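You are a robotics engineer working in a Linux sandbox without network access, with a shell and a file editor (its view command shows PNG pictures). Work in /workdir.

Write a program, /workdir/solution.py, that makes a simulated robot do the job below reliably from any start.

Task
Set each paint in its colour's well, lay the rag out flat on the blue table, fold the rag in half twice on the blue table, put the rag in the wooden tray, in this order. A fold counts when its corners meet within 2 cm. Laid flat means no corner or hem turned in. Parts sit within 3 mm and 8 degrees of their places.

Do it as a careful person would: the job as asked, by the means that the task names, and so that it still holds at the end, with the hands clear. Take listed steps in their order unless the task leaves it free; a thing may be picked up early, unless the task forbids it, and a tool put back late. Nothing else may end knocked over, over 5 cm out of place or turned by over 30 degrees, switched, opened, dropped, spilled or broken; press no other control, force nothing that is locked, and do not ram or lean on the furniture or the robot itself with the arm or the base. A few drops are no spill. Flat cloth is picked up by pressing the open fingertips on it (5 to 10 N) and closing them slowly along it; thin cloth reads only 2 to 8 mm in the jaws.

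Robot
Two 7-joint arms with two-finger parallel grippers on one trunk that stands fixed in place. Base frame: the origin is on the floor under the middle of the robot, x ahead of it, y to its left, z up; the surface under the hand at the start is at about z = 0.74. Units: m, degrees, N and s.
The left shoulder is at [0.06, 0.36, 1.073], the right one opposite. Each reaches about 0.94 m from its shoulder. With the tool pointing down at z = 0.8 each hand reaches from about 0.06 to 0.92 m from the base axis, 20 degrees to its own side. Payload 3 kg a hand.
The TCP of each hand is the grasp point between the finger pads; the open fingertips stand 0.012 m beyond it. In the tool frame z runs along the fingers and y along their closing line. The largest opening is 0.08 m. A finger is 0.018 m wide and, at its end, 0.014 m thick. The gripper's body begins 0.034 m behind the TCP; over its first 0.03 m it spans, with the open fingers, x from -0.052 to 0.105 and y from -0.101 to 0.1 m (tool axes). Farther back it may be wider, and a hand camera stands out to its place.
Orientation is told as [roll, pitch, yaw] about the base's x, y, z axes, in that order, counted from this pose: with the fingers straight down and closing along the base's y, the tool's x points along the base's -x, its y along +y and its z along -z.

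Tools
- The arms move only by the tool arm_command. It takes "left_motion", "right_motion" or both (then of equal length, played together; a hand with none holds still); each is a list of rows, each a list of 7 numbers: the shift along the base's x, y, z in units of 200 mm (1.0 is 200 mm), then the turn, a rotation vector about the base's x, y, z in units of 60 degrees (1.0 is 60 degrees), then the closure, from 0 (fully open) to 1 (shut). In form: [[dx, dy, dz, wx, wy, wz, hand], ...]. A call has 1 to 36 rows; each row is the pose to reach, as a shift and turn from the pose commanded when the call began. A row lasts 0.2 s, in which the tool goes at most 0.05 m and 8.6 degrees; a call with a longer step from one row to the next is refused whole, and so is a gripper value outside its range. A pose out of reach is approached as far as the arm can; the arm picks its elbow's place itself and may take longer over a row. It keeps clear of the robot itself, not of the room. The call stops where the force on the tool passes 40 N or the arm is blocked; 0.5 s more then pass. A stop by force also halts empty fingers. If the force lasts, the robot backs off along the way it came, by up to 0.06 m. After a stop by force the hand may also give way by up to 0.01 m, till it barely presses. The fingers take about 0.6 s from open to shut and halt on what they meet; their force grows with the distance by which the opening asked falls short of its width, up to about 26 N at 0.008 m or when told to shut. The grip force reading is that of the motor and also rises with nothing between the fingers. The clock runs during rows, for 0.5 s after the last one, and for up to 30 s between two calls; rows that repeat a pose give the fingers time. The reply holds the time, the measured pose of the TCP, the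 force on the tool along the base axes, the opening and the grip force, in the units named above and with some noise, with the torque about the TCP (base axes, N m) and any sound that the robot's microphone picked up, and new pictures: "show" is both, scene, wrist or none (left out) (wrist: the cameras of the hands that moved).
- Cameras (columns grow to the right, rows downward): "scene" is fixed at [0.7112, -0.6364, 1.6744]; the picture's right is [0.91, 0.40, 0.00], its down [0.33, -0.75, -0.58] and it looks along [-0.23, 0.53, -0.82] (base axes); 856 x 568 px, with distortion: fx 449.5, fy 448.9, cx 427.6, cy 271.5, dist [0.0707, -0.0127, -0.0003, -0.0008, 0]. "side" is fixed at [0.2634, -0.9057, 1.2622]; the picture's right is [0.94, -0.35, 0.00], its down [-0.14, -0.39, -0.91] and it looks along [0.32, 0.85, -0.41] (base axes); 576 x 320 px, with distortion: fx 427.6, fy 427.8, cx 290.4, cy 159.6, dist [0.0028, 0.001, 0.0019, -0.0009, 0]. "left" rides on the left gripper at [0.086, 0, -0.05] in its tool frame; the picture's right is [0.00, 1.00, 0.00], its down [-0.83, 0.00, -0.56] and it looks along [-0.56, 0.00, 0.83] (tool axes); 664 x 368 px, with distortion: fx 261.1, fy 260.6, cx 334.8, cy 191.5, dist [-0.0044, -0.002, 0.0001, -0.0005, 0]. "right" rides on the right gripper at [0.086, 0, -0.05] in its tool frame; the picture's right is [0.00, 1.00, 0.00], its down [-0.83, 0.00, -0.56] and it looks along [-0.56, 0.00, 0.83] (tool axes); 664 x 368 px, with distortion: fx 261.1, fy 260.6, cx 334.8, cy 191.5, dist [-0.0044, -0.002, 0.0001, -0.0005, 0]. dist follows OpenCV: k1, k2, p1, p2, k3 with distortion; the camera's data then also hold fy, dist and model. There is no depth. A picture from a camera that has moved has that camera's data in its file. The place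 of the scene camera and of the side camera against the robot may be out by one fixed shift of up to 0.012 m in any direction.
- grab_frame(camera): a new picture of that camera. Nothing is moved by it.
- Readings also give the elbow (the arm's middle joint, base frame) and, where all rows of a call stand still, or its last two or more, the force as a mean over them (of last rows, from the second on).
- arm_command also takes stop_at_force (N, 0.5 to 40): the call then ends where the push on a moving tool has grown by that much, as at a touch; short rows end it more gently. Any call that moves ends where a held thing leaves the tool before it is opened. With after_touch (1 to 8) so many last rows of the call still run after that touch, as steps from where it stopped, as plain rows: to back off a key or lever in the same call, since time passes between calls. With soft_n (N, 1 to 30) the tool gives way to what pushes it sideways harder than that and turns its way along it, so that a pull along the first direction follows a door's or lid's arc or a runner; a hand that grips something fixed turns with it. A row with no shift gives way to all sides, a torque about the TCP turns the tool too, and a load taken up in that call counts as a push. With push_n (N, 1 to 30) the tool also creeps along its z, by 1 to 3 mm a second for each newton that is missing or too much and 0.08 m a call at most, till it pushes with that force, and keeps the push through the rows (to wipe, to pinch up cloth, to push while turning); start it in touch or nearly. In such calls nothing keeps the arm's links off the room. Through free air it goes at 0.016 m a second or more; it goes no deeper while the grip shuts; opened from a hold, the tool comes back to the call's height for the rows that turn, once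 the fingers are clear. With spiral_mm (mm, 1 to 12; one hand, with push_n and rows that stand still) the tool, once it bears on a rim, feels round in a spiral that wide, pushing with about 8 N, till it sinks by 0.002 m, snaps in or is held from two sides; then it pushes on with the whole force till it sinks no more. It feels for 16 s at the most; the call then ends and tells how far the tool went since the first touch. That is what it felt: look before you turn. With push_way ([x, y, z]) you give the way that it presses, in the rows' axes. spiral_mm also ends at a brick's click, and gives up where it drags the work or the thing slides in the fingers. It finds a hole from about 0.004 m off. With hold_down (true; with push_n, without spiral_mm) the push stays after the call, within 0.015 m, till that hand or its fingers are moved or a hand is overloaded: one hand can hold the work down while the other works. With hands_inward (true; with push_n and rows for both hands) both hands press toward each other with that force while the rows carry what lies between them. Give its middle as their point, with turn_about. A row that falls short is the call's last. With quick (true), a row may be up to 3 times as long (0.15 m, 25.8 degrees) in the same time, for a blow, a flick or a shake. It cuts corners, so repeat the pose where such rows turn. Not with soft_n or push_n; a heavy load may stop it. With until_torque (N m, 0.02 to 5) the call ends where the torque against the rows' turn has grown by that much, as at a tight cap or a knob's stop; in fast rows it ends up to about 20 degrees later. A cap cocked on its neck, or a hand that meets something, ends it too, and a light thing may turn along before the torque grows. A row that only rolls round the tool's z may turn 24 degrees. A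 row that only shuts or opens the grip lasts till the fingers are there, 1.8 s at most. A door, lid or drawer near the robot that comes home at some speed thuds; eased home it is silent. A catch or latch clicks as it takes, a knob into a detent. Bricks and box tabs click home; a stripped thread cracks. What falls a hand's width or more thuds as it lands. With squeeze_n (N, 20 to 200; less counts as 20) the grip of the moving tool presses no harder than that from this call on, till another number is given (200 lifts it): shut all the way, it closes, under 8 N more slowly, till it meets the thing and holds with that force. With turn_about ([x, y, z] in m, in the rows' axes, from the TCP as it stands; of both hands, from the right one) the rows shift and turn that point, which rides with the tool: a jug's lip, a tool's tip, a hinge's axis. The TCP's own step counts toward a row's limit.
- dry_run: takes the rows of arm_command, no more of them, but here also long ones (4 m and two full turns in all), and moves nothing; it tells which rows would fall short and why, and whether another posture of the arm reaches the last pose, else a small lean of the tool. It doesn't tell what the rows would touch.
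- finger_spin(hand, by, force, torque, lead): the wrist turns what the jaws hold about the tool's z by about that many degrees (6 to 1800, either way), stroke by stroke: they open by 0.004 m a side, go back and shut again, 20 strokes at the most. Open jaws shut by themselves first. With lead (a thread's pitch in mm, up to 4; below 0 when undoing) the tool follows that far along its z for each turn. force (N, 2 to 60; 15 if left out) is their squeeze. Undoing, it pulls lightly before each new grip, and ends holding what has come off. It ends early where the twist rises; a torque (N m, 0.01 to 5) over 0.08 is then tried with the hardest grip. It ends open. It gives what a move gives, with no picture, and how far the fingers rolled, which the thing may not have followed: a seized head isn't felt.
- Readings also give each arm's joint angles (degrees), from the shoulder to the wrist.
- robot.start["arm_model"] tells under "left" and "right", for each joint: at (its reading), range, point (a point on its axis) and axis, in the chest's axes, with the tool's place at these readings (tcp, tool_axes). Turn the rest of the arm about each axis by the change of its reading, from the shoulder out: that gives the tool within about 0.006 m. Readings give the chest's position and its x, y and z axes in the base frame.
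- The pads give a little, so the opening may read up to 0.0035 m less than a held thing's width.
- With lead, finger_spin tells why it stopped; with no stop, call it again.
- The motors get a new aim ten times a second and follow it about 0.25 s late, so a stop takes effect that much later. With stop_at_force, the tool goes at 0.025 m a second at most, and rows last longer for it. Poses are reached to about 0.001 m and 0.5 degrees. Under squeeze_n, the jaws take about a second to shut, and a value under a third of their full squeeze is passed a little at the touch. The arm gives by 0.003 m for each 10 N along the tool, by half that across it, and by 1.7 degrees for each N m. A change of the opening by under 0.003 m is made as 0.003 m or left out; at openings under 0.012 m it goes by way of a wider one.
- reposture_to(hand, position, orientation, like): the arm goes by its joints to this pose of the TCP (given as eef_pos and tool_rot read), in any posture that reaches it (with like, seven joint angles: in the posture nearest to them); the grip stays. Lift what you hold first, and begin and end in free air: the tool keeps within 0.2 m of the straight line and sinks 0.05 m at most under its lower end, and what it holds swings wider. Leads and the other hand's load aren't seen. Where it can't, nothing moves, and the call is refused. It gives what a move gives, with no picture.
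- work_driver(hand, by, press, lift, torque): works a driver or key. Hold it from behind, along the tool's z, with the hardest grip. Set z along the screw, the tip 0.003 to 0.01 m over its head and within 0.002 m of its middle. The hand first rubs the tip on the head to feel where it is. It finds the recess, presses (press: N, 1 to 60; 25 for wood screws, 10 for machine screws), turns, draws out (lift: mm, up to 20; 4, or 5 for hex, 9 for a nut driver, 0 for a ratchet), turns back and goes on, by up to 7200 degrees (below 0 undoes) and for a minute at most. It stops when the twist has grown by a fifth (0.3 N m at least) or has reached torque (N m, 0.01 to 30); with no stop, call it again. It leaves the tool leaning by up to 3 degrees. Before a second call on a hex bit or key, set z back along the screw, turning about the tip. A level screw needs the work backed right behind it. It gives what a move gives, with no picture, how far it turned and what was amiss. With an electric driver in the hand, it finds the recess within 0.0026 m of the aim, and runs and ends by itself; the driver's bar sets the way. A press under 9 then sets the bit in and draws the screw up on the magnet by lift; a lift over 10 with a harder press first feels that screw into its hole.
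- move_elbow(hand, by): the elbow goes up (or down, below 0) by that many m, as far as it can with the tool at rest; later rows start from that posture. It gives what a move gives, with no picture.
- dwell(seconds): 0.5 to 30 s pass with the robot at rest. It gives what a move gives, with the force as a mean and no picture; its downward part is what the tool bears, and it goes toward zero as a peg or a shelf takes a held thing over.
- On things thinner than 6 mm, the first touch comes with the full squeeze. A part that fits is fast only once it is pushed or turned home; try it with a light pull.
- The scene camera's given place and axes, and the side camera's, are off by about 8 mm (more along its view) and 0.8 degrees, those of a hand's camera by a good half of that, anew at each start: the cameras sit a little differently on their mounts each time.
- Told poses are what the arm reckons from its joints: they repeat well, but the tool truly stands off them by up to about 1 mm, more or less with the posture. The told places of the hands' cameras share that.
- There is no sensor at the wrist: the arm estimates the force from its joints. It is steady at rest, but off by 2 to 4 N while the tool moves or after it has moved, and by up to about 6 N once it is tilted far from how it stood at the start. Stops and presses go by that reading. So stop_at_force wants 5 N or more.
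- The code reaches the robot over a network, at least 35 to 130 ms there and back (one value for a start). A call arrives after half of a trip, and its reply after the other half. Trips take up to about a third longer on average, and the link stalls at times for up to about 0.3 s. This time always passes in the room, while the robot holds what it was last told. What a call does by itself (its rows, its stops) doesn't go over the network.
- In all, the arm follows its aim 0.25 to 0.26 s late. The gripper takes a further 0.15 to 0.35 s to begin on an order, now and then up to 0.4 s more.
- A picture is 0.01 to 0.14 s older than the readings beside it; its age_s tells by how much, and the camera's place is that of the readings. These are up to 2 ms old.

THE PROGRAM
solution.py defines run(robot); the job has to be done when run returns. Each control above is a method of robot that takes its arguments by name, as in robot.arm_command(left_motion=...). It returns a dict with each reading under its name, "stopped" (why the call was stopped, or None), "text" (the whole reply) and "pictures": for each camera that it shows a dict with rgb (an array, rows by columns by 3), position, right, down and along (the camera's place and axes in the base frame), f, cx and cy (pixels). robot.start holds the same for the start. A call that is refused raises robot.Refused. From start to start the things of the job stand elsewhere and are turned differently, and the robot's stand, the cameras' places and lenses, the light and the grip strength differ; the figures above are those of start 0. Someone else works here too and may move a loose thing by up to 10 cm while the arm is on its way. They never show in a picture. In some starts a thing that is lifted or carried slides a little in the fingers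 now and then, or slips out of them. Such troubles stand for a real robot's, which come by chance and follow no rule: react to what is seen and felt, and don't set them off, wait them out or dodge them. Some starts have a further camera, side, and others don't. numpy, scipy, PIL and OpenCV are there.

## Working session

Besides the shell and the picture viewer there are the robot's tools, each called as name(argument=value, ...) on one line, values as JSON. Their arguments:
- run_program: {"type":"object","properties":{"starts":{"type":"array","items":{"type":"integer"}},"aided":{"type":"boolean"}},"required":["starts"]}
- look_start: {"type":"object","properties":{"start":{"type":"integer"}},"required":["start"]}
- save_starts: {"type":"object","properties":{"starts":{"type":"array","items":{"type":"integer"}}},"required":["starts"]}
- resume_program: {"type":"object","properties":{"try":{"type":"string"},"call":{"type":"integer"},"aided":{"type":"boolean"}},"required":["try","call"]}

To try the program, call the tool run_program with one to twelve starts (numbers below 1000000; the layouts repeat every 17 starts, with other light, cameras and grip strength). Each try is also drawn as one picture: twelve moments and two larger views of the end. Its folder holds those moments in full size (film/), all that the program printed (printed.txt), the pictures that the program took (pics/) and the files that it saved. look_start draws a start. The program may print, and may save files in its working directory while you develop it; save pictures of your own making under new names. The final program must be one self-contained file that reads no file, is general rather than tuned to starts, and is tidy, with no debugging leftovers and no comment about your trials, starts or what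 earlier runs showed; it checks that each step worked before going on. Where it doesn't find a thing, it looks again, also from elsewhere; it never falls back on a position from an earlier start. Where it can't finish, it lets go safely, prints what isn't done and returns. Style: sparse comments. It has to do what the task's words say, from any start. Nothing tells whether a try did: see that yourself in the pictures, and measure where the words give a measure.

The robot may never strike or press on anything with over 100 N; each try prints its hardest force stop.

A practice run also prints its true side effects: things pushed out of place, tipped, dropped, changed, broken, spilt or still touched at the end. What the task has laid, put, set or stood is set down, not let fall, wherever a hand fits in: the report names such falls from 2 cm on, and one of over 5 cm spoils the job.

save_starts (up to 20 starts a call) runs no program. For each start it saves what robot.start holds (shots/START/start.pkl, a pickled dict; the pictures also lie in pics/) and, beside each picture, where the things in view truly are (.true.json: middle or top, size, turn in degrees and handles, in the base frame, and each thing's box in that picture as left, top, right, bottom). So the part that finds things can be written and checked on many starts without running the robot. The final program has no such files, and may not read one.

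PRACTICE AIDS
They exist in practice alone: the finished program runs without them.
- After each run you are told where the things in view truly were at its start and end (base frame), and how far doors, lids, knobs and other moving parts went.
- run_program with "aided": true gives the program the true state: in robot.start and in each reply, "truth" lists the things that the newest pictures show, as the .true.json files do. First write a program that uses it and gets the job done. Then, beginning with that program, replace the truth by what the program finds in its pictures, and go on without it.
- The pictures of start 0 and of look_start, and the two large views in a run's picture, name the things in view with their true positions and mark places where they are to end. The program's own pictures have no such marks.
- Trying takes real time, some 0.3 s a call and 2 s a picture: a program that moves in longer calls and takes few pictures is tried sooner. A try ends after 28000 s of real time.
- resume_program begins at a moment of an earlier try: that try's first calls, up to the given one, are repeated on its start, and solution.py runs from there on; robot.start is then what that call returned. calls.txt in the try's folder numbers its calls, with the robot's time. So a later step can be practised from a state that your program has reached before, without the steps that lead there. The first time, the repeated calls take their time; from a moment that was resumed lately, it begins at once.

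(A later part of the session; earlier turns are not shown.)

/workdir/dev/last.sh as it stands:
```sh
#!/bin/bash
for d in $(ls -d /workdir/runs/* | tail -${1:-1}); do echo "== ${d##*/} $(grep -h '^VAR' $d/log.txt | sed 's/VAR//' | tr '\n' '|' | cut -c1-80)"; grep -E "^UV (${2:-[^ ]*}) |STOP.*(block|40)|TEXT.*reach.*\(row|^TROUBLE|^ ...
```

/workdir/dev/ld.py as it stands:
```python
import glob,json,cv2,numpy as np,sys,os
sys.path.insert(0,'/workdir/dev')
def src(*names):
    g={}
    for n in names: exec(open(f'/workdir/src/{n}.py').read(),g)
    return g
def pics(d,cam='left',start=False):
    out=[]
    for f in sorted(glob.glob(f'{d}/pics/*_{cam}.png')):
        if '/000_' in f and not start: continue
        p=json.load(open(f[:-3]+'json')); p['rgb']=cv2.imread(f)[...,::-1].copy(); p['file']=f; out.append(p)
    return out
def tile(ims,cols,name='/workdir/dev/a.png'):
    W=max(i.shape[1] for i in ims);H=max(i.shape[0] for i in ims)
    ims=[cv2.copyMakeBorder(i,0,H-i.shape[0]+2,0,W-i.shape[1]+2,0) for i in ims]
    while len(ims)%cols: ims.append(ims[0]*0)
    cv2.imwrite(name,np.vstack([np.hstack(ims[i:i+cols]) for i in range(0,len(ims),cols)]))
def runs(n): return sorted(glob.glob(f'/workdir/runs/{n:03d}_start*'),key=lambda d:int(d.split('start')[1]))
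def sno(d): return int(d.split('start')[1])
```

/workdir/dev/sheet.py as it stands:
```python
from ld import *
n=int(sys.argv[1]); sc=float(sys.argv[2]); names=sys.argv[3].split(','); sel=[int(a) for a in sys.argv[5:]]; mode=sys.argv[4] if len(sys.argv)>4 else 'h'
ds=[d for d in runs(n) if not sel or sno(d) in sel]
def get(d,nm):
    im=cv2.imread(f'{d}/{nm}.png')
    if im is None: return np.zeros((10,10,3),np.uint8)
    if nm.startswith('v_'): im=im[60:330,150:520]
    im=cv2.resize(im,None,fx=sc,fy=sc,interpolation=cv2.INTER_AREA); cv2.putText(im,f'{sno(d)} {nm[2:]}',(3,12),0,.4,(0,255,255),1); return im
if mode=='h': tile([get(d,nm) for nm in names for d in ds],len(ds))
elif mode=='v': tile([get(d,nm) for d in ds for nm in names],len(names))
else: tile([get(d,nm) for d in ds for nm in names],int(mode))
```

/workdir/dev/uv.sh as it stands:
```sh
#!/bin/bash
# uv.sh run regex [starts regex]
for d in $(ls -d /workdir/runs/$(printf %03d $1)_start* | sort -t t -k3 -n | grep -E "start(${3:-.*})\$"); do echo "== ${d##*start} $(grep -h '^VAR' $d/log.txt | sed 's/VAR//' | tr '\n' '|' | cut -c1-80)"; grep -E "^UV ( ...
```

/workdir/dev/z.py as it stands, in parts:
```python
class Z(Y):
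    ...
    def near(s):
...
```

run_program(starts=[1,6,2,3,4,12,0,7,9,13,16,8], aided=true)

```text
start 1: the program ran to its end; ended at 309 s after 214 calls; force stops 0; side effects: cloth tray was pushed out of place; picture: runs/052_start1/film.png
truly, at the start (base frame, m): enamel palette middle [0.578, 0.441, 0.745], turned -78.0 degrees; paint pan middle [0.404, 0.49, 0.751], turned -69.0 degrees; paint pan middle [0.437, 0.404, 0.751], turned -64.0 degrees; paint pan middle [0.371, 0.577, 0.751], turned -74.0 degrees; paint pan middle [0.387, 0.534, 0.751], turned -64.0 degrees; paint pan middle [0.421, 0.447, 0.751], turned -74.0 degrees; rag middle [0.517, 0.194, 0.751], its own corners [[0.376, 0.294, 0.741], [0.38, 0.12, 0.744], [0.659, 0.072, 0.741], [0.654, 0.285, 0.741]], 57% lying open; blue table top [0.645, 0.19, 0.74], turned 90.0 degrees; cloth tray top [0.501, -0.035, 0.745], turned -96.0 degrees; wooden tray middle [0.501, -0.035, 0.755], turned -96.0 degrees; grey paint tray middle [0.404, 0.49, 0.745], turned -69.0 degrees
truly, at the end (base frame, m): enamel palette middle [0.578, 0.441, 0.745], turned -78.0 degrees; paint pan middle [0.404, 0.49, 0.751], turned -69.0 degrees; paint pan middle [0.437, 0.404, 0.751], turned -64.0 degrees; paint pan middle [0.371, 0.577, 0.751], turned -74.0 degrees; paint pan middle [0.387, 0.534, 0.751], turned -64.0 degrees; paint pan middle [0.421, 0.447, 0.751], turned -74.0 degrees; rag middle [0.493, -0.384, 0.75], its own corners [[0.416, -0.462, 0.75], [0.413, -0.458, 0.753], [0.417, -0.451, 0.759], [0.416, -0.457, 0.746]], 26% lying open; blue table top [0.645, 0.19, 0.74], turned 90.0 degrees; cloth tray top [0.504, -0.368, 0.745], turned -90.0 degrees; wooden tray middle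 [0.504, -0.368, 0.755], turned -90.0 degrees; grey paint tray middle [0.404, 0.49, 0.745], turned -69.0 degrees

start 6: the program ran to its end; ended at 315 s after 221 calls; force stops 0; side effects: cloth tray was pushed out of place; picture: runs/052_start6/film.png
truly, at the start (base frame, m): enamel palette middle [0.499, 0.372, 0.745], turned 59.0 degrees; paint pan middle [0.314, 0.455, 0.751], turned -86.0 degrees; paint pan middle [0.321, 0.362, 0.751], turned -81.0 degrees; paint pan middle [0.307, 0.547, 0.751], turned -91.0 degrees; paint pan middle [0.31, 0.501, 0.751], turned -81.0 degrees; paint pan middle [0.317, 0.408, 0.751], turned -91.0 degrees; rag middle [0.467, 0.144, 0.75], its own corners [[0.326, 0.244, 0.741], [0.329, 0.07, 0.744], [0.614, 0.023, 0.741], [0.604, 0.235, 0.741]], 59% lying open; blue table top [0.595, 0.14, 0.74], turned 90.0 degrees; cloth tray top [0.512, -0.154, 0.745], turned -74.0 degrees; wooden tray middle [0.512, -0.154, 0.755], turned -74.0 degrees; grey paint tray middle [0.314, 0.455, 0.745], turned -86.0 degrees
truly, at the end (base frame, m): enamel palette middle [0.499, 0.372, 0.745], turned 59.0 degrees; paint pan middle [0.314, 0.455, 0.751], turned -86.0 degrees; paint pan middle [0.321, 0.362, 0.751], turned -81.0 degrees; paint pan middle [0.307, 0.547, 0.751], turned -91.0 degrees; paint pan middle [0.31, 0.501, 0.751], turned -81.0 degrees; paint pan middle [0.317, 0.408, 0.751], turned -91.0 degrees; rag middle [0.464, -0.459, 0.762], its own corners [[0.472, -0.464, 0.777], [0.478, -0.441, 0.778], [0.426, -0.528, 0.784], [0.461, -0.455, 0.773]], 22% lying open; blue table top [0.595, 0.14, 0.74], turned 90.0 degrees; cloth tray top [0.5, -0.418, 0.745], turned -90.0 degrees; wooden tray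 middle [0.5, -0.418, 0.755], turned -90.0 degrees; grey paint tray middle [0.314, 0.455, 0.745], turned -86.0 degrees

start 2: the program ran to its end; ended at 307 s after 226 calls; force stops 0; side effects: cloth tray was pushed out of place; picture: runs/052_start2/film.png
truly, at the start (base frame, m): enamel palette middle [0.778, 0.439, 0.745], turned 165.0 degrees; paint pan middle [0.573, 0.366, 0.751], turned -85.0 degrees; paint pan middle [0.582, 0.273, 0.751], turned -80.0 degrees; paint pan middle [0.564, 0.458, 0.751], turned -90.0 degrees; paint pan middle [0.569, 0.412, 0.751], turned -80.0 degrees; paint pan middle [0.577, 0.32, 0.751], turned -90.0 degrees; rag middle [0.717, 0.095, 0.752], its own corners [[0.575, 0.195, 0.741], [0.58, 0.019, 0.744], [0.859, -0.027, 0.741], [0.854, 0.186, 0.741]], 57% lying open; blue table top [0.845, 0.09, 0.74], turned 90.0 degrees; cloth tray top [0.777, -0.135, 0.745], turned -116.0 degrees; grey paint tray middle [0.573, 0.366, 0.745], turned -85.0 degrees; wooden tray middle [0.777, -0.135, 0.755], turned -116.0 degrees
truly, at the end (base frame, m): enamel palette middle [0.778, 0.439, 0.745], turned 165.0 degrees; paint pan middle [0.573, 0.366, 0.751], turned -85.0 degrees; paint pan middle [0.582, 0.273, 0.751], turned -80.0 degrees; paint pan middle [0.564, 0.458, 0.751], turned -90.0 degrees; paint pan middle [0.569, 0.412, 0.751], turned -80.0 degrees; paint pan middle [0.577, 0.32, 0.751], turned -90.0 degrees; rag middle [0.693, -0.483, 0.755], its own corners [[0.618, -0.551, 0.749], [0.607, -0.556, 0.747], [0.611, -0.563, 0.746], [0.625, -0.545, 0.754]], 26% lying open; blue table top [0.845, 0.09, 0.74], turned 90.0 degrees; cloth tray top [0.706, -0.468, 0.745], turned -90.0 degrees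; wooden tray middle [0.706, -0.468, 0.755], turned -90.0 degrees; grey paint tray middle [0.573, 0.366, 0.745], turned -85.0 degrees

start 3: the program ran to its end; ended at 292 s after 219 calls; force stops 0; side effects: cloth tray was pushed out of place; picture: runs/052_start3/film.png
truly, at the start (base frame, m): enamel palette middle [0.725, 0.496, 0.745], turned 147.0 degrees; paint pan middle [0.518, 0.484, 0.751], turned -90.0 degrees; paint pan middle [0.518, 0.391, 0.751], turned -85.0 degrees; paint pan middle [0.518, 0.577, 0.751], turned -95.0 degrees; paint pan middle [0.518, 0.53, 0.751], turned -85.0 degrees; paint pan middle [0.518, 0.438, 0.751], turned -95.0 degrees; rag middle [0.667, 0.194, 0.75], its own corners [[0.526, 0.294, 0.741], [0.529, 0.12, 0.744], [0.814, 0.073, 0.741], [0.804, 0.285, 0.741]], 59% lying open; blue table top [0.795, 0.19, 0.74], turned 90.0 degrees; cloth tray top [0.716, -0.063, 0.745], turned -87.0 degrees; wooden tray middle [0.716, -0.063, 0.755], turned -87.0 degrees; grey paint tray middle [0.518, 0.484, 0.745], turned -90.0 degrees
truly, at the end (base frame, m): enamel palette middle [0.725, 0.496, 0.745], turned 147.0 degrees; paint pan middle [0.518, 0.484, 0.751], turned -90.0 degrees; paint pan middle [0.518, 0.391, 0.751], turned -85.0 degrees; paint pan middle [0.518, 0.577, 0.751], turned -95.0 degrees; paint pan middle [0.518, 0.53, 0.751], turned -85.0 degrees; paint pan middle [0.518, 0.438, 0.751], turned -95.0 degrees; rag middle [0.639, -0.384, 0.754], its own corners [[0.58, -0.458, 0.746], [0.575, -0.463, 0.753], [0.571, -0.454, 0.773], [0.587, -0.447, 0.746]], 25% lying open; blue table top [0.795, 0.19, 0.74], turned 90.0 degrees; cloth tray top [0.653, -0.368, 0.745], turned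 -89.0 degrees; wooden tray middle [0.653, -0.368, 0.755], turned -89.0 degrees; grey paint tray middle [0.518, 0.484, 0.745], turned -90.0 degrees

start 4: the program ran to its end; ended at 313 s after 219 calls; force stops 1, the hardest at 40 N; side effects: cloth tray was pushed out of place; picture: runs/052_start4/film.png
truly, at the start (base frame, m): enamel palette middle [0.721, 0.623, 0.745], turned 96.0 degrees; paint pan middle [0.531, 0.595, 0.751], turned -88.0 degrees; paint pan middle [0.535, 0.502, 0.751], turned -83.0 degrees; paint pan middle [0.527, 0.688, 0.751], turned -93.0 degrees; paint pan middle [0.529, 0.641, 0.751], turned -83.0 degrees; paint pan middle [0.533, 0.548, 0.751], turned -93.0 degrees; rag middle [0.667, 0.294, 0.75], its own corners [[0.526, 0.394, 0.741], [0.529, 0.22, 0.744], [0.814, 0.173, 0.741], [0.804, 0.385, 0.741]], 59% lying open; blue table top [0.795, 0.29, 0.74], turned 90.0 degrees; cloth tray top [0.633, 0.043, 0.745], turned -120.0 degrees; wooden tray middle [0.633, 0.043, 0.755], turned -120.0 degrees; grey paint tray middle [0.531, 0.595, 0.745], turned -88.0 degrees
truly, at the end (base frame, m): enamel palette middle [0.721, 0.623, 0.745], turned 96.0 degrees; paint pan middle [0.531, 0.595, 0.751], turned -88.0 degrees; paint pan middle [0.535, 0.502, 0.751], turned -83.0 degrees; paint pan middle [0.527, 0.688, 0.751], turned -93.0 degrees; paint pan middle [0.529, 0.641, 0.751], turned -83.0 degrees; paint pan middle [0.533, 0.548, 0.751], turned -93.0 degrees; rag middle [0.645, -0.285, 0.755], its own corners [[0.568, -0.353, 0.749], [0.555, -0.352, 0.748], [0.56, -0.36, 0.746], [0.577, -0.347, 0.755]], 26% lying open; blue table top [0.795, 0.29, 0.74], turned 90.0 degrees; cloth tray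 top [0.655, -0.27, 0.745], turned -91.0 degrees; wooden tray middle [0.655, -0.27, 0.755], turned -91.0 degrees; grey paint tray middle [0.531, 0.595, 0.745], turned -88.0 degrees

start 12: the program ran to its end; ended at 313 s after 219 calls; force stops 1, the hardest at 40 N; side effects: cloth tray was pushed out of place; picture: runs/052_start12/film.png
truly, at the start (base frame, m): enamel palette middle [0.667, 0.545, 0.745], turned -101.0 degrees; paint pan middle [0.533, 0.552, 0.751], turned -87.0 degrees; paint pan middle [0.538, 0.459, 0.751], turned -82.0 degrees; paint pan middle [0.528, 0.645, 0.751], turned -92.0 degrees; paint pan middle [0.53, 0.598, 0.751], turned -82.0 degrees; paint pan middle [0.535, 0.505, 0.751], turned -92.0 degrees; rag middle [0.667, 0.244, 0.75], its own corners [[0.525, 0.344, 0.741], [0.529, 0.17, 0.744], [0.814, 0.123, 0.741], [0.804, 0.336, 0.741]], 59% lying open; blue table top [0.795, 0.24, 0.74], turned 90.0 degrees; cloth tray top [0.75, -0.062, 0.745], turned -97.0 degrees; grey paint tray middle [0.533, 0.552, 0.745], turned -87.0 degrees; wooden tray middle [0.75, -0.062, 0.755], turned -97.0 degrees
truly, at the end (base frame, m): enamel palette middle [0.667, 0.545, 0.745], turned -101.0 degrees; paint pan middle [0.533, 0.552, 0.751], turned -87.0 degrees; paint pan middle [0.538, 0.459, 0.751], turned -82.0 degrees; paint pan middle [0.528, 0.645, 0.751], turned -92.0 degrees; paint pan middle [0.53, 0.598, 0.751], turned -82.0 degrees; paint pan middle [0.535, 0.505, 0.751], turned -92.0 degrees; rag middle [0.638, -0.337, 0.757], its own corners [[0.565, -0.395, 0.769], [0.561, -0.4, 0.772], [0.552, -0.409, 0.748], [0.609, -0.366, 0.777]], 25% lying open; blue table top [0.795, 0.24, 0.74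], turned 90.0 degrees; cloth tray top [0.655, -0.318, 0.745], turned -90.0 degrees; wooden tray middle [0.655, -0.318, 0.755], turned -90.0 degrees; grey paint tray middle [0.533, 0.552, 0.745], turned -87.0 degrees

start 0: the program ran to its end; ended at 283 s after 211 calls; force stops 0; side effects: cloth tray was pushed out of place; picture: runs/052_start0/film.png
truly, at the start (base frame, m): enamel palette middle [0.623, 0.586, 0.745], turned 150.0 degrees; paint pan middle [0.438, 0.526, 0.751], turned -86.0 degrees; paint pan middle [0.444, 0.433, 0.751], turned -81.0 degrees; paint pan middle [0.431, 0.619, 0.751], turned -91.0 degrees; paint pan middle [0.434, 0.572, 0.751], turned -81.0 degrees; paint pan middle [0.441, 0.48, 0.751], turned -91.0 degrees; rag middle [0.567, 0.194, 0.751], its own corners [[0.426, 0.294, 0.741], [0.43, 0.12, 0.744], [0.711, 0.072, 0.741], [0.704, 0.285, 0.741]], 58% lying open; blue table top [0.695, 0.19, 0.74], turned 90.0 degrees; cloth tray top [0.554, -0.078, 0.745], turned -62.0 degrees; wooden tray middle [0.554, -0.078, 0.755], turned -62.0 degrees; grey paint tray middle [0.438, 0.526, 0.745], turned -86.0 degrees
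truly, at the end (base frame, m): enamel palette middle [0.623, 0.586, 0.745], turned 150.0 degrees; paint pan middle [0.438, 0.526, 0.751], turned -86.0 degrees; paint pan middle [0.444, 0.433, 0.751], turned -81.0 degrees; paint pan middle [0.431, 0.619, 0.751], turned -91.0 degrees; paint pan middle [0.434, 0.572, 0.751], turned -81.0 degrees; paint pan middle [0.441, 0.48, 0.751], turned -91.0 degrees; rag middle [0.538, -0.385, 0.751], its own corners [[0.456, -0.454, 0.76], [0.468, -0.46, 0.755], [0.47, -0.455, 0.76], [0.457, -0.45, 0.746]], 27% lying open; blue table top [0.695, 0.19, 0.74], turned 90.0 degrees; cloth tray top [0.555, -0.368, 0.745], turned -90.0 degrees; wooden tray middle [0.555, -0.368, 0.755], turned -90.0 degrees; grey paint tray middle [0.438, 0.526, 0.745], turned -86.0 degrees

start 7: the program ran to its end; ended at 298 s after 211 calls; force stops 0; side effects: cloth tray was pushed out of place; picture: runs/052_start7/film.png
truly, at the start (base frame, m): enamel palette middle [0.63, 0.363, 0.745], turned -29.0 degrees; paint pan middle [0.429, 0.368, 0.751], turned -81.0 degrees; paint pan middle [0.444, 0.276, 0.751], turned -76.0 degrees; paint pan middle [0.414, 0.459, 0.751], turned -86.0 degrees; paint pan middle [0.422, 0.413, 0.751], turned -76.0 degrees; paint pan middle [0.437, 0.322, 0.751], turned -86.0 degrees; rag middle [0.567, 0.094, 0.751], its own corners [[0.426, 0.194, 0.741], [0.43, 0.019, 0.744], [0.714, -0.027, 0.741], [0.704, 0.186, 0.741]], 58% lying open; blue table top [0.695, 0.09, 0.74], turned 90.0 degrees; cloth tray top [0.587, -0.158, 0.745], turned -114.0 degrees; grey paint tray middle [0.429, 0.368, 0.745], turned -81.0 degrees; wooden tray middle [0.587, -0.158, 0.755], turned -114.0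 degrees
truly, at the end (base frame, m): enamel palette middle [0.63, 0.363, 0.745], turned -29.0 degrees; paint pan middle [0.429, 0.368, 0.751], turned -81.0 degrees; paint pan middle [0.444, 0.276, 0.751], turned -76.0 degrees; paint pan middle [0.414, 0.459, 0.751], turned -86.0 degrees; paint pan middle [0.422, 0.413, 0.751], turned -76.0 degrees; paint pan middle [0.437, 0.322, 0.751], turned -86.0 degrees; rag middle [0.538, -0.49, 0.756], its own corners [[0.477, -0.537, 0.773], [0.475, -0.537, 0.778], [0.45, -0.56, 0.75], [0.513, -0.516, 0.774]], 26% lying open; blue table top [0.695, 0.09, 0.74], turned 90.0 degrees; cloth tray top [0.555, -0.469, 0.745], turned -90.0 degrees; wooden tray middle [0.555, -0.469, 0.755], turned -90.0 degrees; grey paint tray middle [0.429, 0.368, 0.745], turned -81.0 degrees

start 9: the program ran to its end; ended at 298 s after 219 calls; force stops 0; side effects: cloth tray was pushed out of place; picture: runs/052_start9/film.png
truly, at the start (base frame, m): enamel palette middle [0.653, 0.397, 0.745], turned -96.0 degrees; paint pan middle [0.494, 0.487, 0.751], turned -103.0 degrees; paint pan middle [0.473, 0.396, 0.751], turned -98.0 degrees; paint pan middle [0.516, 0.577, 0.751], turned -108.0 degrees; paint pan middle [0.505, 0.532, 0.751], turned -98.0 degrees; paint pan middle [0.484, 0.441, 0.751], turned -108.0 degrees; rag middle [0.617, 0.144, 0.75], its own corners [[0.476, 0.244, 0.741], [0.479, 0.07, 0.744], [0.764, 0.023, 0.741], [0.754, 0.235, 0.741]], 59% lying open; blue table top [0.745, 0.14, 0.74], turned 90.0 degrees; cloth tray top [0.62, -0.118, 0.745], turned -122.0 degrees; wooden tray middle [0.62, -0.118, 0.755], turned -122.0 degrees; grey paint tray middle [0.494, 0.487, 0.745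], turned -103.0 degrees
truly, at the end (base frame, m): enamel palette middle [0.653, 0.397, 0.745], turned -96.0 degrees; paint pan middle [0.494, 0.487, 0.751], turned -103.0 degrees; paint pan middle [0.473, 0.396, 0.751], turned -98.0 degrees; paint pan middle [0.516, 0.577, 0.751], turned -108.0 degrees; paint pan middle [0.505, 0.532, 0.751], turned -98.0 degrees; paint pan middle [0.484, 0.441, 0.751], turned -108.0 degrees; rag middle [0.588, -0.428, 0.754], its own corners [[0.501, -0.492, 0.75], [0.501, -0.499, 0.748], [0.501, -0.499, 0.746], [0.531, -0.482, 0.762]], 25% lying open; blue table top [0.745, 0.14, 0.74], turned 90.0 degrees; cloth tray top [0.606, -0.417, 0.745], turned -90.0 degrees; wooden tray middle [0.606, -0.417, 0.755], turned -90.0 degrees; grey paint tray middle [0.494, 0.487, 0.745], turned -103.0 degrees

start 13: the program ran to its end; ended at 293 s after 211 calls; force stops 0; side effects: cloth tray was pushed out of place; picture: runs/052_start13/film.png
truly, at the start (base frame, m): enamel palette middle [0.621, 0.31, 0.745], turned 88.0 degrees; paint pan middle [0.469, 0.42, 0.751], turned -76.0 degrees; paint pan middle [0.491, 0.33, 0.751], turned -71.0 degrees; paint pan middle [0.448, 0.511, 0.751], turned -81.0 degrees; paint pan middle [0.458, 0.466, 0.751], turned -71.0 degrees; paint pan middle [0.48, 0.375, 0.751], turned -81.0 degrees; rag middle [0.567, 0.094, 0.75], its own corners [[0.426, 0.194, 0.741], [0.429, 0.02, 0.744], [0.714, -0.027, 0.741], [0.704, 0.185, 0.741]], 59% lying open; blue table top [0.695, 0.09, 0.74], turned 90.0 degrees; cloth tray top [0.642, -0.185, 0.745], turned -96.0 degrees; wooden tray middle [0.642, -0.185, 0.755], turned -96.0 degrees; grey paint tray middle [0.469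, 0.42, 0.745], turned -76.0 degrees
truly, at the end (base frame, m): enamel palette middle [0.621, 0.31, 0.745], turned 88.0 degrees; paint pan middle [0.469, 0.42, 0.751], turned -76.0 degrees; paint pan middle [0.491, 0.33, 0.751], turned -71.0 degrees; paint pan middle [0.448, 0.511, 0.751], turned -81.0 degrees; paint pan middle [0.458, 0.466, 0.751], turned -71.0 degrees; paint pan middle [0.48, 0.375, 0.751], turned -81.0 degrees; rag middle [0.537, -0.489, 0.754], its own corners [[0.474, -0.542, 0.746], [0.464, -0.546, 0.746], [0.462, -0.549, 0.776], [0.5, -0.525, 0.746]], 26% lying open; blue table top [0.695, 0.09, 0.74], turned 90.0 degrees; cloth tray top [0.555, -0.468, 0.745], turned -90.0 degrees; wooden tray middle [0.555, -0.468, 0.755], turned -90.0 degrees; grey paint tray middle [0.469, 0.42, 0.745], turned -76.0 degrees

start 16: the program ran to its end; ended at 308 s after 219 calls; force stops 1, the hardest at 40 N; side effects: cloth tray was pushed out of place; picture: runs/052_start16/film.png
truly, at the start (base frame, m): enamel palette middle [0.633, 0.579, 0.745], turned -103.0 degrees; paint pan middle [0.483, 0.574, 0.751], turned -86.0 degrees; paint pan middle [0.49, 0.481, 0.751], turned -81.0 degrees; paint pan middle [0.476, 0.666, 0.751], turned -91.0 degrees; paint pan middle [0.479, 0.62, 0.751], turned -81.0 degrees; paint pan middle [0.486, 0.527, 0.751], turned -91.0 degrees; rag middle [0.616, 0.246, 0.754], its own corners [[0.476, 0.337, 0.741], [0.481, 0.172, 0.746], [0.752, 0.115, 0.741], [0.751, 0.337, 0.741]], 57% lying open; blue table top [0.745, 0.24, 0.74], turned 90.0 degrees; cloth tray top [0.59, 0.034, 0.745], turned -67.0 degrees; wooden tray middle [0.59, 0.034, 0.755], turned -67.0 degrees; grey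 paint tray middle [0.483, 0.574, 0.745], turned -86.0 degrees
truly, at the end (base frame, m): enamel palette middle [0.633, 0.579, 0.745], turned -103.0 degrees; paint pan middle [0.483, 0.574, 0.751], turned -86.0 degrees; paint pan middle [0.49, 0.481, 0.751], turned -81.0 degrees; paint pan middle [0.476, 0.666, 0.751], turned -91.0 degrees; paint pan middle [0.479, 0.62, 0.751], turned -81.0 degrees; paint pan middle [0.486, 0.527, 0.751], turned -91.0 degrees; rag middle [0.598, -0.331, 0.757], its own corners [[0.514, -0.397, 0.755], [0.515, -0.405, 0.75], [0.515, -0.405, 0.746], [0.532, -0.397, 0.76]], 24% lying open; blue table top [0.745, 0.24, 0.74], turned 90.0 degrees; cloth tray top [0.603, -0.318, 0.745], turned -89.0 degrees; wooden tray middle [0.603, -0.318, 0.755], turned -89.0 degrees; grey paint tray middle [0.483, 0.574, 0.745], turned -86.0 degrees

start 8: the program ran to its end; ended at 291 s after 211 calls; force stops 1, the hardest at 40 N; side effects: cloth tray was pushed out of place; picture: runs/052_start8/film.png
truly, at the start (base frame, m): enamel palette middle [0.585, 0.395, 0.745], turned -96.0 degrees; paint pan middle [0.461, 0.417, 0.751], turned -96.0 degrees; paint pan middle [0.45, 0.324, 0.751], turned -91.0 degrees; paint pan middle [0.471, 0.509, 0.751], turned -101.0 degrees; paint pan middle [0.466, 0.463, 0.751], turned -91.0 degrees; paint pan middle [0.456, 0.37, 0.751], turned -101.0 degrees; rag middle [0.567, 0.145, 0.752], its own corners [[0.426, 0.244, 0.741], [0.43, 0.07, 0.744], [0.705, 0.035, 0.769], [0.703, 0.236, 0.741]], 55% lying open; blue table top [0.695, 0.14, 0.74], turned 90.0 degrees; cloth tray top [0.582, -0.078, 0.745], turned -81.0 degrees; wooden tray middle [0.582, -0.078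, 0.755], turned -81.0 degrees; grey paint tray middle [0.461, 0.417, 0.745], turned -96.0 degrees
truly, at the end (base frame, m): enamel palette middle [0.585, 0.395, 0.745], turned -96.0 degrees; paint pan middle [0.461, 0.417, 0.751], turned -96.0 degrees; paint pan middle [0.45, 0.324, 0.751], turned -91.0 degrees; paint pan middle [0.471, 0.509, 0.751], turned -101.0 degrees; paint pan middle [0.466, 0.463, 0.751], turned -91.0 degrees; paint pan middle [0.456, 0.37, 0.751], turned -101.0 degrees; rag middle [0.534, -0.442, 0.754], its own corners [[0.458, -0.507, 0.752], [0.459, -0.518, 0.756], [0.456, -0.521, 0.747], [0.515, -0.46, 0.758]], 25% lying open; blue table top [0.695, 0.14, 0.74], turned 90.0 degrees; cloth tray top [0.555, -0.419, 0.745], turned -90.0 degrees; wooden tray middle [0.555, -0.419, 0.755], turned -90.0 degrees; grey paint tray middle [0.461, 0.417, 0.745], turned -96.0 degrees
```

```bash
cd /workdir; sed -i 's/|^TROUBLE"/|^TROUBLE|^N .*roll|STOP.*40"/' dev/uv.sh; dev/uv.sh 52 'P|A|D|S2|F1|F2|slid|T'
```

```text
== 0  False 0|
A u [-152 -153 156 153] v [169 -140 -159 145] z [1 5 2 3] max 449 top 12 gap 442 445
D u [29 29 344 340] v [163 -154 -165 141] z [1 5 1 1] max 454 top 11 gap 0.0 0.0
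S2 u [-199 -211 106 116] v [158 -161 -167 148] z [1 4 1 1] max 449 top 7 gap 0.0 0.0
N F1 roll 45
F1 u [278 283 282 281] v [156 -160 -157 155] z [13 2 1 1] max 316 top 16 gap 0.04 0.04
N F2 roll 45
F2 u [275 283 277 276] v [-73 -73 -72 -75] z [10 13 13 1] max 14 top 33 gap 403 397
slid u [-41 -47 -41 -36] v [-48 -52 -50 -49] z [1 4 8 -14] max 22 top 32 gap 0.08 598
N T roll 45
T u [-99 -87 -85 -98] v [-84 -90 -85 -80] z [20 15 20 6] max 19 top 36 gap 0.08 397
== 1  False 0|
A u [-153 -149 160 153] v [170 -141 -154 159] z [1 5 2 13] max 450 top 13 gap 437 435
D u [55 57 371 364] v [168 -149 -159 153] z [1 5 1 14] max 454 top 14 gap 0.0 0.0
S2 u [-195 -203 113 121] v [165 -153 -158 161] z [1 4 1 7] max 451 top 7 gap 0.0 0.0
N F1 roll 28
F1 u [279 286 280 281] v [169 -149 -150 166] z [4 1 1 2] max 319 top 17 gap 399 399
N F2 roll 28
F2 u [284 283 277 281] v [-82 -86 -81 -82] z [4 10 14 1] max 13 top 25 gap 398 398
slid u [-42 -45 -37 -40] v [-52 -47 -46 -50] z [-4 3 12 -6] max 18 top 25 gap 0.08 603
N T roll 28
T u [-89 -92 -88 -89] v [-92 -88 -81 -87] z [10 13 19 6] max 14 top 30 gap 0.08 394
== 2  True 0|
P u [65 13 309 358] v [200 -85 -171 134] z [1 5 1 1] max 444 top 17 gap 799 0.0
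P u [65 12 317 286] v [201 -86 -156 157] z [1 5 1 1] max 436 top 33 gap 0.0 0.0
A u [-150 -146 159 158] v [165 -144 -153 153] z [1 5 3 10] max 443 top 15 gap 437 444
D u [9 9 323 322] v [135 -182 -190 119] z [1 5 1 8] max 451 top 10 gap 0.0 0.0
S2 u [-180 -187 132 137] v [160 -160 -165 150] z [1 4 1 14] max 450 top 14 gap 0.0 0.0
N F1 roll 45
F1 u [212 209 207 209] v [124 -195 -191 122] z [9 2 1 7] max 319 top 16 gap 398 398
N F2 roll 45
F2 u [211 220 211 212] v [-109 -110 -108 -105] z [6 9 12 1] max 12 top 26 gap 403 396
slid u [-41 -48 -40 -38] v [-78 -82 -79 -81] z [-4 2 10 -6] max 16 top 26 gap 797 0.06
N T roll 45
T u [-87 -98 -94 -80] v [-81 -86 -93 -75] z [9 7 6 14] max 24 top 33 gap 797 403
== 3  False 1|
P u [80 64 303 373] v [307 132 -64 243] z [1 3 1 1] max 432 top 39 gap 0.0 0.035
A u [-152 -151 155 160] v [171 -140 -158 157] z [1 5 3 1] max 449 top 12 gap 446 446
D u [30 31 344 348] v [166 -152 -164 151] z [1 5 1 1] max 455 top 8 gap 0.0 0.0
S2 u [-197 -204 115 123] v [164 -156 -165 156] z [1 4 1 1] max 453 top 6 gap 0.0 0.0
N F1 roll 45
F1 u [249 253 248 248] v [162 -156 -161 158] z [9 1 1 1] max 323 top 15 gap 399 399
N F2 roll 45
F2 u [250 250 246 247] v [-83 -83 -81 -81] z [8 10 11 1] max 10 top 28 gap 396 396
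slid u [-49 -52 -50 -38] v [-52 -51 -50 -53] z [-18 -10 0 -24] max 27 top 27 gap 799 587
N T roll 45
T u [-75 -80 -84 -68] v [-88 -93 -84 -77] z [6 13 33 6] max 32 top 46 gap 799 399
== 4  True 0|
P u [88 63 283 388] v [374 192 -20 270] z [1 4 1 1] max 439 top 39 gap 0.0 348
A u [-154 -149 160 160] v [168 -142 -153 157] z [1 5 1 7] max 449 top 10 gap 437 434
D u [29 30 346 344] v [237 -80 -86 223] z [1 5 1 7] max 452 top 9 gap 0.0 0.0
S2 u [-199 -204 114 120] v [164 -156 -160 157] z [1 4 1 7] max 450 top 7 gap 0.0 0.0
N F1 roll 45
F1 u [251 257 253 252] v [243 -75 -75 239] z [9 2 1 3] max 318 top 16 gap 398 398
N F2 roll 45
F2 u [260 270 263 259] v [0 2 6 3] z [7 10 13 1] max 14 top 27 gap 403 398
slid u [-41 -48 -40 -38] v [24 16 20 21] z [1 3 10 -6] max 16 top 27 gap 801 595
N T roll 45
 STOP stopped in row 7 (right hand): the force on the tool passed its limit at 40 N (the readings are from after the sto
T u [-87 -100 -95 -78] v [-83 -82 -90 -77] z [9 8 6 15] max 23 top 42 gap 801 395
== 6  True 1|
A u [-154 -151 158 155] v [167 -143 -157 150] z [1 5 2 2] max 449 top 12 gap 442 438
D u [104 103 417 415] v [164 -154 -166 141] z [1 5 1 1] max 454 top 11 gap 0.0 0.0
S2 u [-193 -201 115 124] v [163 -154 -160 156] z [1 4 1 1] max 449 top 7 gap 0.0 0.0
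N F1 roll 20
F1 u [278 292 272 267] v [159 -147 -159 158] z [21 1 1 1] max 318 top 21 gap 0.04 394
N F2 roll 18
F2 u [260 288 232 256] v [-88 -92 -61 -67] z [9 16 21 1] max 64 top 37 gap 403 0.04
slid u [-44 -55 -22 -28] v [-40 -58 -33 -50] z [-30 -48 13 -18] max 73 top 29 gap 0.08 602
N T roll 20
T u [-28 -22 -74 -39] v [-44 -21 -108 -35] z [37 38 45 33] max 101 top 50 gap 0.08 403
== 7  True 1|
A u [-151 -149 158 154] v [169 -140 -157 159] z [1 5 3 1] max 449 top 14 gap 436 436
D u [31 31 345 346] v [138 -178 -191 123] z [1 5 2 1] max 454 top 9 gap 0.0 0.0
S2 u [-192 -201 116 125] v [168 -150 -158 160] z [1 4 1 1] max 449 top 7 gap 0.0 0.0
N F1 roll 45
F1 u [283 286 282 284] v [136 -181 -181 133] z [11 1 1 1] max 317 top 16 gap 0.04 399
N F2 roll 45
F2 u [279 286 282 277] v [-100 -100 -96 -100] z [8 11 13 1] max 13 top 39 gap 402 398
slid u [-50 -55 -51 -35] v [-78 -83 -83 -79] z [-8 -7 0 -25] max 29 top 38 gap 0.08 601
N T roll 45
T u [-78 -80 -105 -42] v [-67 -67 -90 -46] z [33 38 10 34] max 80 top 38 gap 0.08 402
== 8  True 1|
A u [-151 -149 156 149] v [170 -138 -159 154] z [1 5 2 2] max 449 top 17 gap 437 435
D u [32 30 342 347] v [165 -150 -167 146] z [1 5 1 1] max 454 top 10 gap 0.0 0.0
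S2 u [-191 -202 115 126] v [166 -152 -163 154] z [1 4 1 1] max 449 top 7 gap 0.0 0.0
N F1 roll 45
F1 u [279 284 281 282] v [166 -152 -153 161] z [12 2 1 1] max 319 top 17 gap 399 399
N F2 roll 45
 STOP stopped in row 1 (right hand): the force on the tool passed its limit at 40 N (the readings are from after the sto
F2 u [279 276 273 275] v [-71 -74 -72 -73] z [7 9 13 1] max 12 top 28 gap 401 397
slid u [-52 -52 -50 -33] v [-52 -49 -49 -54] z [-11 -9 -1 -29] max 33 top 28 gap 0.08 596
N T roll 45
T u [-97 -96 -99 -40] v [-87 -98 -101 -40] z [12 16 7 18] max 85 top 43 gap 0.08 397
== 9  True 0|
P u [71 73 347 350] v [244 72 -12 236] z [1 4 1 1] max 376 top 36 gap 0.0 348
A u [-152 -151 156 155] v [170 -140 -159 159] z [1 5 3 2] max 450 top 13 gap 436 436
D u [30 30 342 344] v [166 -150 -163 153] z [1 5 2 1] max 453 top 11 gap 0.0 0.0
S2 u [-196 -203 114 121] v [166 -154 -162 159] z [1 4 1 1] max 451 top 7 gap 0.0 0.0
N F1 roll 45
F1 u [278 290 281 281] v [172 -147 -155 163] z [2 1 1 1] max 327 top 17 gap 398 398
N F2 roll 45
F2 u [289 285 281 281] v [-77 -84 -78 -81] z [1 5 12 1] max 13 top 28 gap 398 398
slid u [-42 -45 -39 -36] v [-58 -50 -51 -51] z [-6 3 9 -12] max 21 top 27 gap 799 601
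N T roll 45
T u [-104 -104 -104 -74] v [-72 -79 -79 -62] z [10 8 6 22] max 38 top 37 gap 799 398
== 12  True 1|
P u [73 62 296 380] v [342 159 -38 261] z [1 4 1 1] max 440 top 39 gap 0.0 348
A u [-153 -150 157 160] v [167 -142 -158 158] z [1 5 2 2] max 449 top 12 gap 438 441
D u [28 31 345 348] v [186 -131 -141 174] z [1 5 1 1] max 455 top 9 gap 0.0 0.0
S2 u [-200 -204 115 121] v [165 -156 -163 158] z [1 4 1 1] max 454 top 6 gap 0.0 0.0
N F1 roll 45
F1 u [254 253 248 248] v [181 -139 -141 177] z [4 1 1 1] max 322 top 18 gap 399 399
N F2 roll 45
 STOP stopped in row 1 (right hand): the force on the tool passed its limit at 40 N (the readings are from after the sto
F2 u [250 250 248 246] v [-57 -63 -50 -51] z [3 7 14 1] max 14 top 25 gap 401 398
slid u [-49 -55 -49 -36] v [-31 -26 -32 -34] z [-17 -10 3 -22] max 28 top 25 gap 0.08 598
N T roll 45
T u [-90 -94 -103 -46] v [-75 -80 -89 -46] z [29 32 8 37] max 77 top 37 gap 0.08 403
== 13  False 1|
A u [-150 -150 157 162] v [170 -138 -160 149] z [1 5 2 12] max 450 top 18 gap 445 435
D u [30 31 345 344] v [134 -182 -196 112] z [1 5 1 11] max 456 top 16 gap 0.0 0.0
S2 u [-190 -200 115 126] v [163 -154 -161 152] z [1 4 1 1] max 447 top 6 gap 0.0 0.0
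N F1 roll 45
F1 u [280 284 281 282] v [130 -187 -183 127] z [15 2 1 1] max 317 top 16 gap 399 399
N F2 roll 45
F2 u [279 281 276 275] v [-104 -111 -99 -104] z [12 18 13 1] max 19 top 27 gap 403 397
slid u [-51 -59 -47 -40] v [-79 -75 -79 -79] z [-11 -9 1 -21] max 23 top 27 gap 0.08 597
N T roll 45
T u [-81 -91 -93 -55] v [-72 -76 -79 -55] z [6 6 36 6] max 54 top 41 gap 0.08 405
== 16  True 0|
P u [135 111 410 370] v [145 -130 -197 112] z [1 5 1 1] max 438 top 33 gap 0.0 348
A u [-152 -153 154 159] v [171 -141 -158 157] z [1 5 6 2] max 449 top 13 gap 436 436
D u [29 30 343 345] v [186 -131 -141 174] z [1 5 5 1] max 453 top 11 gap 0.0 0.0
S2 u [-198 -204 115 122] v [166 -155 -161 159] z [1 4 1 1] max 452 top 5 gap 0.0 0.0
N F1 roll 45
 STOP stopped in row 1 (left hand): the force on the tool passed its limit at 40 N (the readings are from after the stop
F1 u [276 289 279 281] v [190 -129 -137 181] z [8 1 1 1] max 327 top 17 gap 399 399
N F2 roll 45
F2 u [284 281 279 276] v [-57 -65 -59 -61] z [1 4 14 1] max 14 top 26 gap 396 398
slid u [-42 -45 -41 -36] v [-37 -28 -30 -29] z [-5 1 11 -10] max 21 top 26 gap 797 597
N T roll 45
T u [-91 -90 -90 -73] v [-77 -85 -85 -77] z [15 10 6 20] max 23 top 43 gap 797 396
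```

```bash
cd /workdir
for s in 0 1 2 9 16; do echo == $s; grep -E "^UV (F2|R2|slid|Tshut|Thang|Tin|T) " runs/052_start$s/log.txt | sed -E 's/  */ /g; s/\[ /[/g; s/ p [0-9]+ [0-9]+ q [0-9]+ [0-9]+ d [0-9]+ [0-9]+//; s/open [0-9.]+ //'; done; for s in 4 8 12 16; do grep -B4 "STOP.*40" runs/052_start$s/log.txt | cut -c1-150; done; cd dev; python sheet.py 52 0.62 v_T0_r,v_T1_r,v_Tin_r,t_T h 0 1 2 9 16 13
```

```text
== 0
UV F2 u [275 283 277 276] v [-73 -73 -72 -75] z [10 13 13 1] max 14 top 33 gap 0.0403 0.0397
UV R2 u [41 36 42 41] v [-50 -54 -52 -51] z [8 11 13 1] max 12 top 32 gap 0.08 0.0698
UV slid u [-41 -47 -41 -36] v [-48 -52 -50 -49] z [1 4 8 -14] max 22 top 32 gap 0.08 0.0598
UV Tshut u [-25 -28 -24 -11] v [-48 -53 -50 -48] z [36 44 42 21] max 29 top 44 gap 0.08 0.0048
UV Thang u [24 26 27 23] v [-47 -52 -49 -47] z [295 303 299 276] max 27 top 303 gap 0.08 0.0045
UV Tin u [-65 -62 -61 -57] v [-61 -65 -61 -56] z [74 80 77 55] max 27 top 80 gap 0.08 0.0045
UV T u [-99 -87 -85 -98] v [-84 -90 -85 -80] z [20 15 20 6] max 19 top 36 gap 0.08 0.0397
== 1
UV F2 u [284 283 277 281] v [-82 -86 -81 -82] z [4 10 14 1] max 13 top 25 gap 0.0398 0.0398
UV R2 u [44 42 50 46] v [-56 -51 -50 -53] z [4 10 13 1] max 13 top 25 gap 0.08 0.0701
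UV slid u [-42 -45 -37 -40] v [-52 -47 -46 -50] z [-4 3 12 -6] max 18 top 25 gap 0.08 0.0603
UV Tshut u [-25 -25 -21 -23] v [-52 -47 -45 -49] z [40 45 43 35] max 10 top 45 gap 0.08 0.005
UV Thang u [48 50 51 45] v [-52 -47 -45 -49] z [301 304 300 296] max 9 top 304 gap 0.08 0.0046
UV Tin u [-62 -65 -64 -63] v [-66 -63 -59 -66] z [76 80 77 70] max 10 top 80 gap 0.08 0.0045
UV T u [-89 -92 -88 -89] v [-92 -88 -81 -87] z [10 13 19 6] max 14 top 30 gap 0.08 0.0394
== 2
UV F2 u [211 220 211 212] v [-109 -110 -108 -105] z [6 9 12 1] max 12 top 26 gap 0.0403 0.0396
UV R2 u [39 33 40 42] v [-78 -83 -77 -81] z [4 7 12 1] max 11 top 26 gap 0.0797 0.0696
UV slid u [-41 -48 -40 -38] v [-78 -82 -79 -81] z [-4 2 10 -6] max 16 top 26 gap 0.0797 0.06
UV Tshut u [-27 -30 -25 -24] v [-77 -82 -77 -81] z [38 44 41 33] max 12 top 44 gap 0.0797 0.0046
UV Thang u [41 43 44 39] v [-47 -53 -48 -51] z [299 306 299 294] max 12 top 306 gap 0.0797 0.0043
UV Tin u [-60 -67 -63 -58] v [-63 -62 -63 -59] z [75 80 74 73] max 11 top 80 gap 0.0797 0.0043
UV T u [-87 -98 -94 -80] v [-81 -86 -93 -75] z [9 7 6 14] max 24 top 33 gap 0.0797 0.0403
== 9
UV F2 u [289 285 281 281] v [-77 -84 -78 -81] z [1 5 12 1] max 13 top 28 gap 0.0398 0.0398
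UV R2 u [40 38 44 43] v [-57 -48 -50 -49] z [1 5 11 1] max 12 top 28 gap 0.0799 0.0697
UV slid u [-42 -45 -39 -36] v [-58 -50 -51 -51] z [-6 3 9 -12] max 21 top 27 gap 0.0799 0.0601
UV Tshut u [-28 -28 -24 -9] v [-58 -50 -50 -50] z [38 42 41 18] max 30 top 42 gap 0.0799 0.0053
UV Thang u [1 2 4 0] v [-59 -51 -51 -51] z [302 302 298 273] max 30 top 302 gap 0.0799 0.0048
UV Tin u [-68 -64 -65 -52] v [-60 -64 -63 -56] z [78 78 73 53] max 29 top 78 gap 0.0799 0.0048
UV T u [-104 -104 -104 -74] v [-72 -79 -79 -62] z [10 8 6 22] max 38 top 37 gap 0.0799 0.0398
== 16
UV F2 u [284 281 279 276] v [-57 -65 -59 -61] z [1 4 14 1] max 14 top 26 gap 0.0396 0.0398
UV R2 u [39 36 42 43] v [-36 -28 -31 -28] z [1 4 14 1] max 14 top 26 gap 0.0797 0.0697
UV slid u [-42 -45 -41 -36] v [-37 -28 -30 -29] z [-5 1 11 -10] max 21 top 26 gap 0.0797 0.0597
UV Tshut u [-28 -30 -24 -25] v [-36 -28 -29 -28] z [38 41 42 31] max 11 top 42 gap 0.0797 0.0048
UV Thang u [2 3 5 -1] v [-57 -49 -50 -48] z [300 303 300 293] max 11 top 303 gap 0.0797 0.0046
UV Tin u [-66 -64 -64 -56] v [-60 -65 -64 -62] z [77 78 75 73] max 10 top 78 gap 0.0797 0.0046
UV T u [-91 -90 -90 -73] v [-77 -85 -85 -77] z [15 10 6 20] max 23 top 43 gap 0.0797 0.0396
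#195 t=284.3 (1s) 3 
    r [0.4277, 0.0201, 0.8115] [-45.3, 0.2, 89.9] F=[-0.4, -1.2, -0.7] gap=0.0655 gf=0.0 q=[50, 24, 1, 133, -103, 35, 57]
#196 t=286.4 (6s) 7 
    r [0.4561, 0.0201, 0.7454] [-44.6, 0.2, 89.8] F=[1.2, -0.5, -1.4] gap=0.0655 gf=0.0 q=[50, 36, -1, 124, -110, 34, 63]
    STOP stopped in row 7 (right hand): the force on the tool passed its limit at 40 N (the readings are from after the stop); the commanded pose is n
    r [0.343, -0.0686, 0.7557] [-45.1, -8.9, 98.7] F=[-8.2, 0.2, -5.2] gap=0.021 gf=5.4 q=[52, 22, 0, 150, -141, 40, 96]
#149 t=207.7 (8s) 2 squeeze_n=26
    l [0.344, 0.0572, 0.758] [44.9, -8.8, -98.5] F=[1.2, 2.6, 2.2] gap=0.0029 gf=43.9 q=[51, 23, 1, 149, -139, 39, 94]
    r [0.344, -0.0685, 0.7586] [-45.4, -8.9, 98.1] F=[-0.2, 0.0, 1.4] gap=0.0027 gf=36.6 q=[52, 22, 0, 151, -140, 40, 96]
    STOP stopped in row 1 (right hand): the force on the tool passed its limit at 40 N (the readings are from after the stop); the commanded pose is n
    r [0.4421, -0.0459, 0.7544] [-45.1, -8.4, 98.7] F=[-8.8, 3.9, -9.6] gap=0.0213 gf=6.6 q=[28, 30, 12, 137, -145, 36, 83]
#157 t=226.9 (6s) 2 squeeze_n=26
    l [0.4379, 0.0787, 0.7544] [44.4, -8.6, -98.4] F=[1.1, -1.1, 3.4] gap=0.0033 gf=27.2 q=[26, 28, 12, 140, -150, 36, 87]
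    r [0.4365, -0.0461, 0.7518] [-44.1, -8.8, 98.7] F=[3.3, 1.1, 1.3] gap=0.0027 gf=31.8 q=[28, 30, 13, 137, -145, 35, 84]
    STOP stopped in row 1 (right hand): the force on the tool passed its limit at 40 N (the readings are from after the stop); the commanded pose is n
    r [0.3943, -0.1222, 0.7558] [-44.7, 0.0, 90.1] F=[-5.1, 1.7, -7.7] gap=0.0215 gf=4.2 q=[36, 23, 5, 149, -132, 40, 80]
#103 t=148.3 (4s) 2 squeeze_n=26
    l [0.3961, 0.1717, 0.7584] [44.8, -0.3, -90.1] F=[1.6, 0.3, 2.0] gap=0.002 gf=35.4 q=[38, 20, -2, 153, -141, 39, 86]
    r [0.3961, -0.1214, 0.7588] [-44.9, -0.2, 90.0] F=[-1.2, 2.5, -2.9] gap=0.002 gf=35.8 q=[36, 22, 5, 149, -132, 40, 80]
    STOP stopped in row 1 (left hand): the force on the tool passed its limit at 40 N (the readings are from after the stop); the commanded pose is no
```

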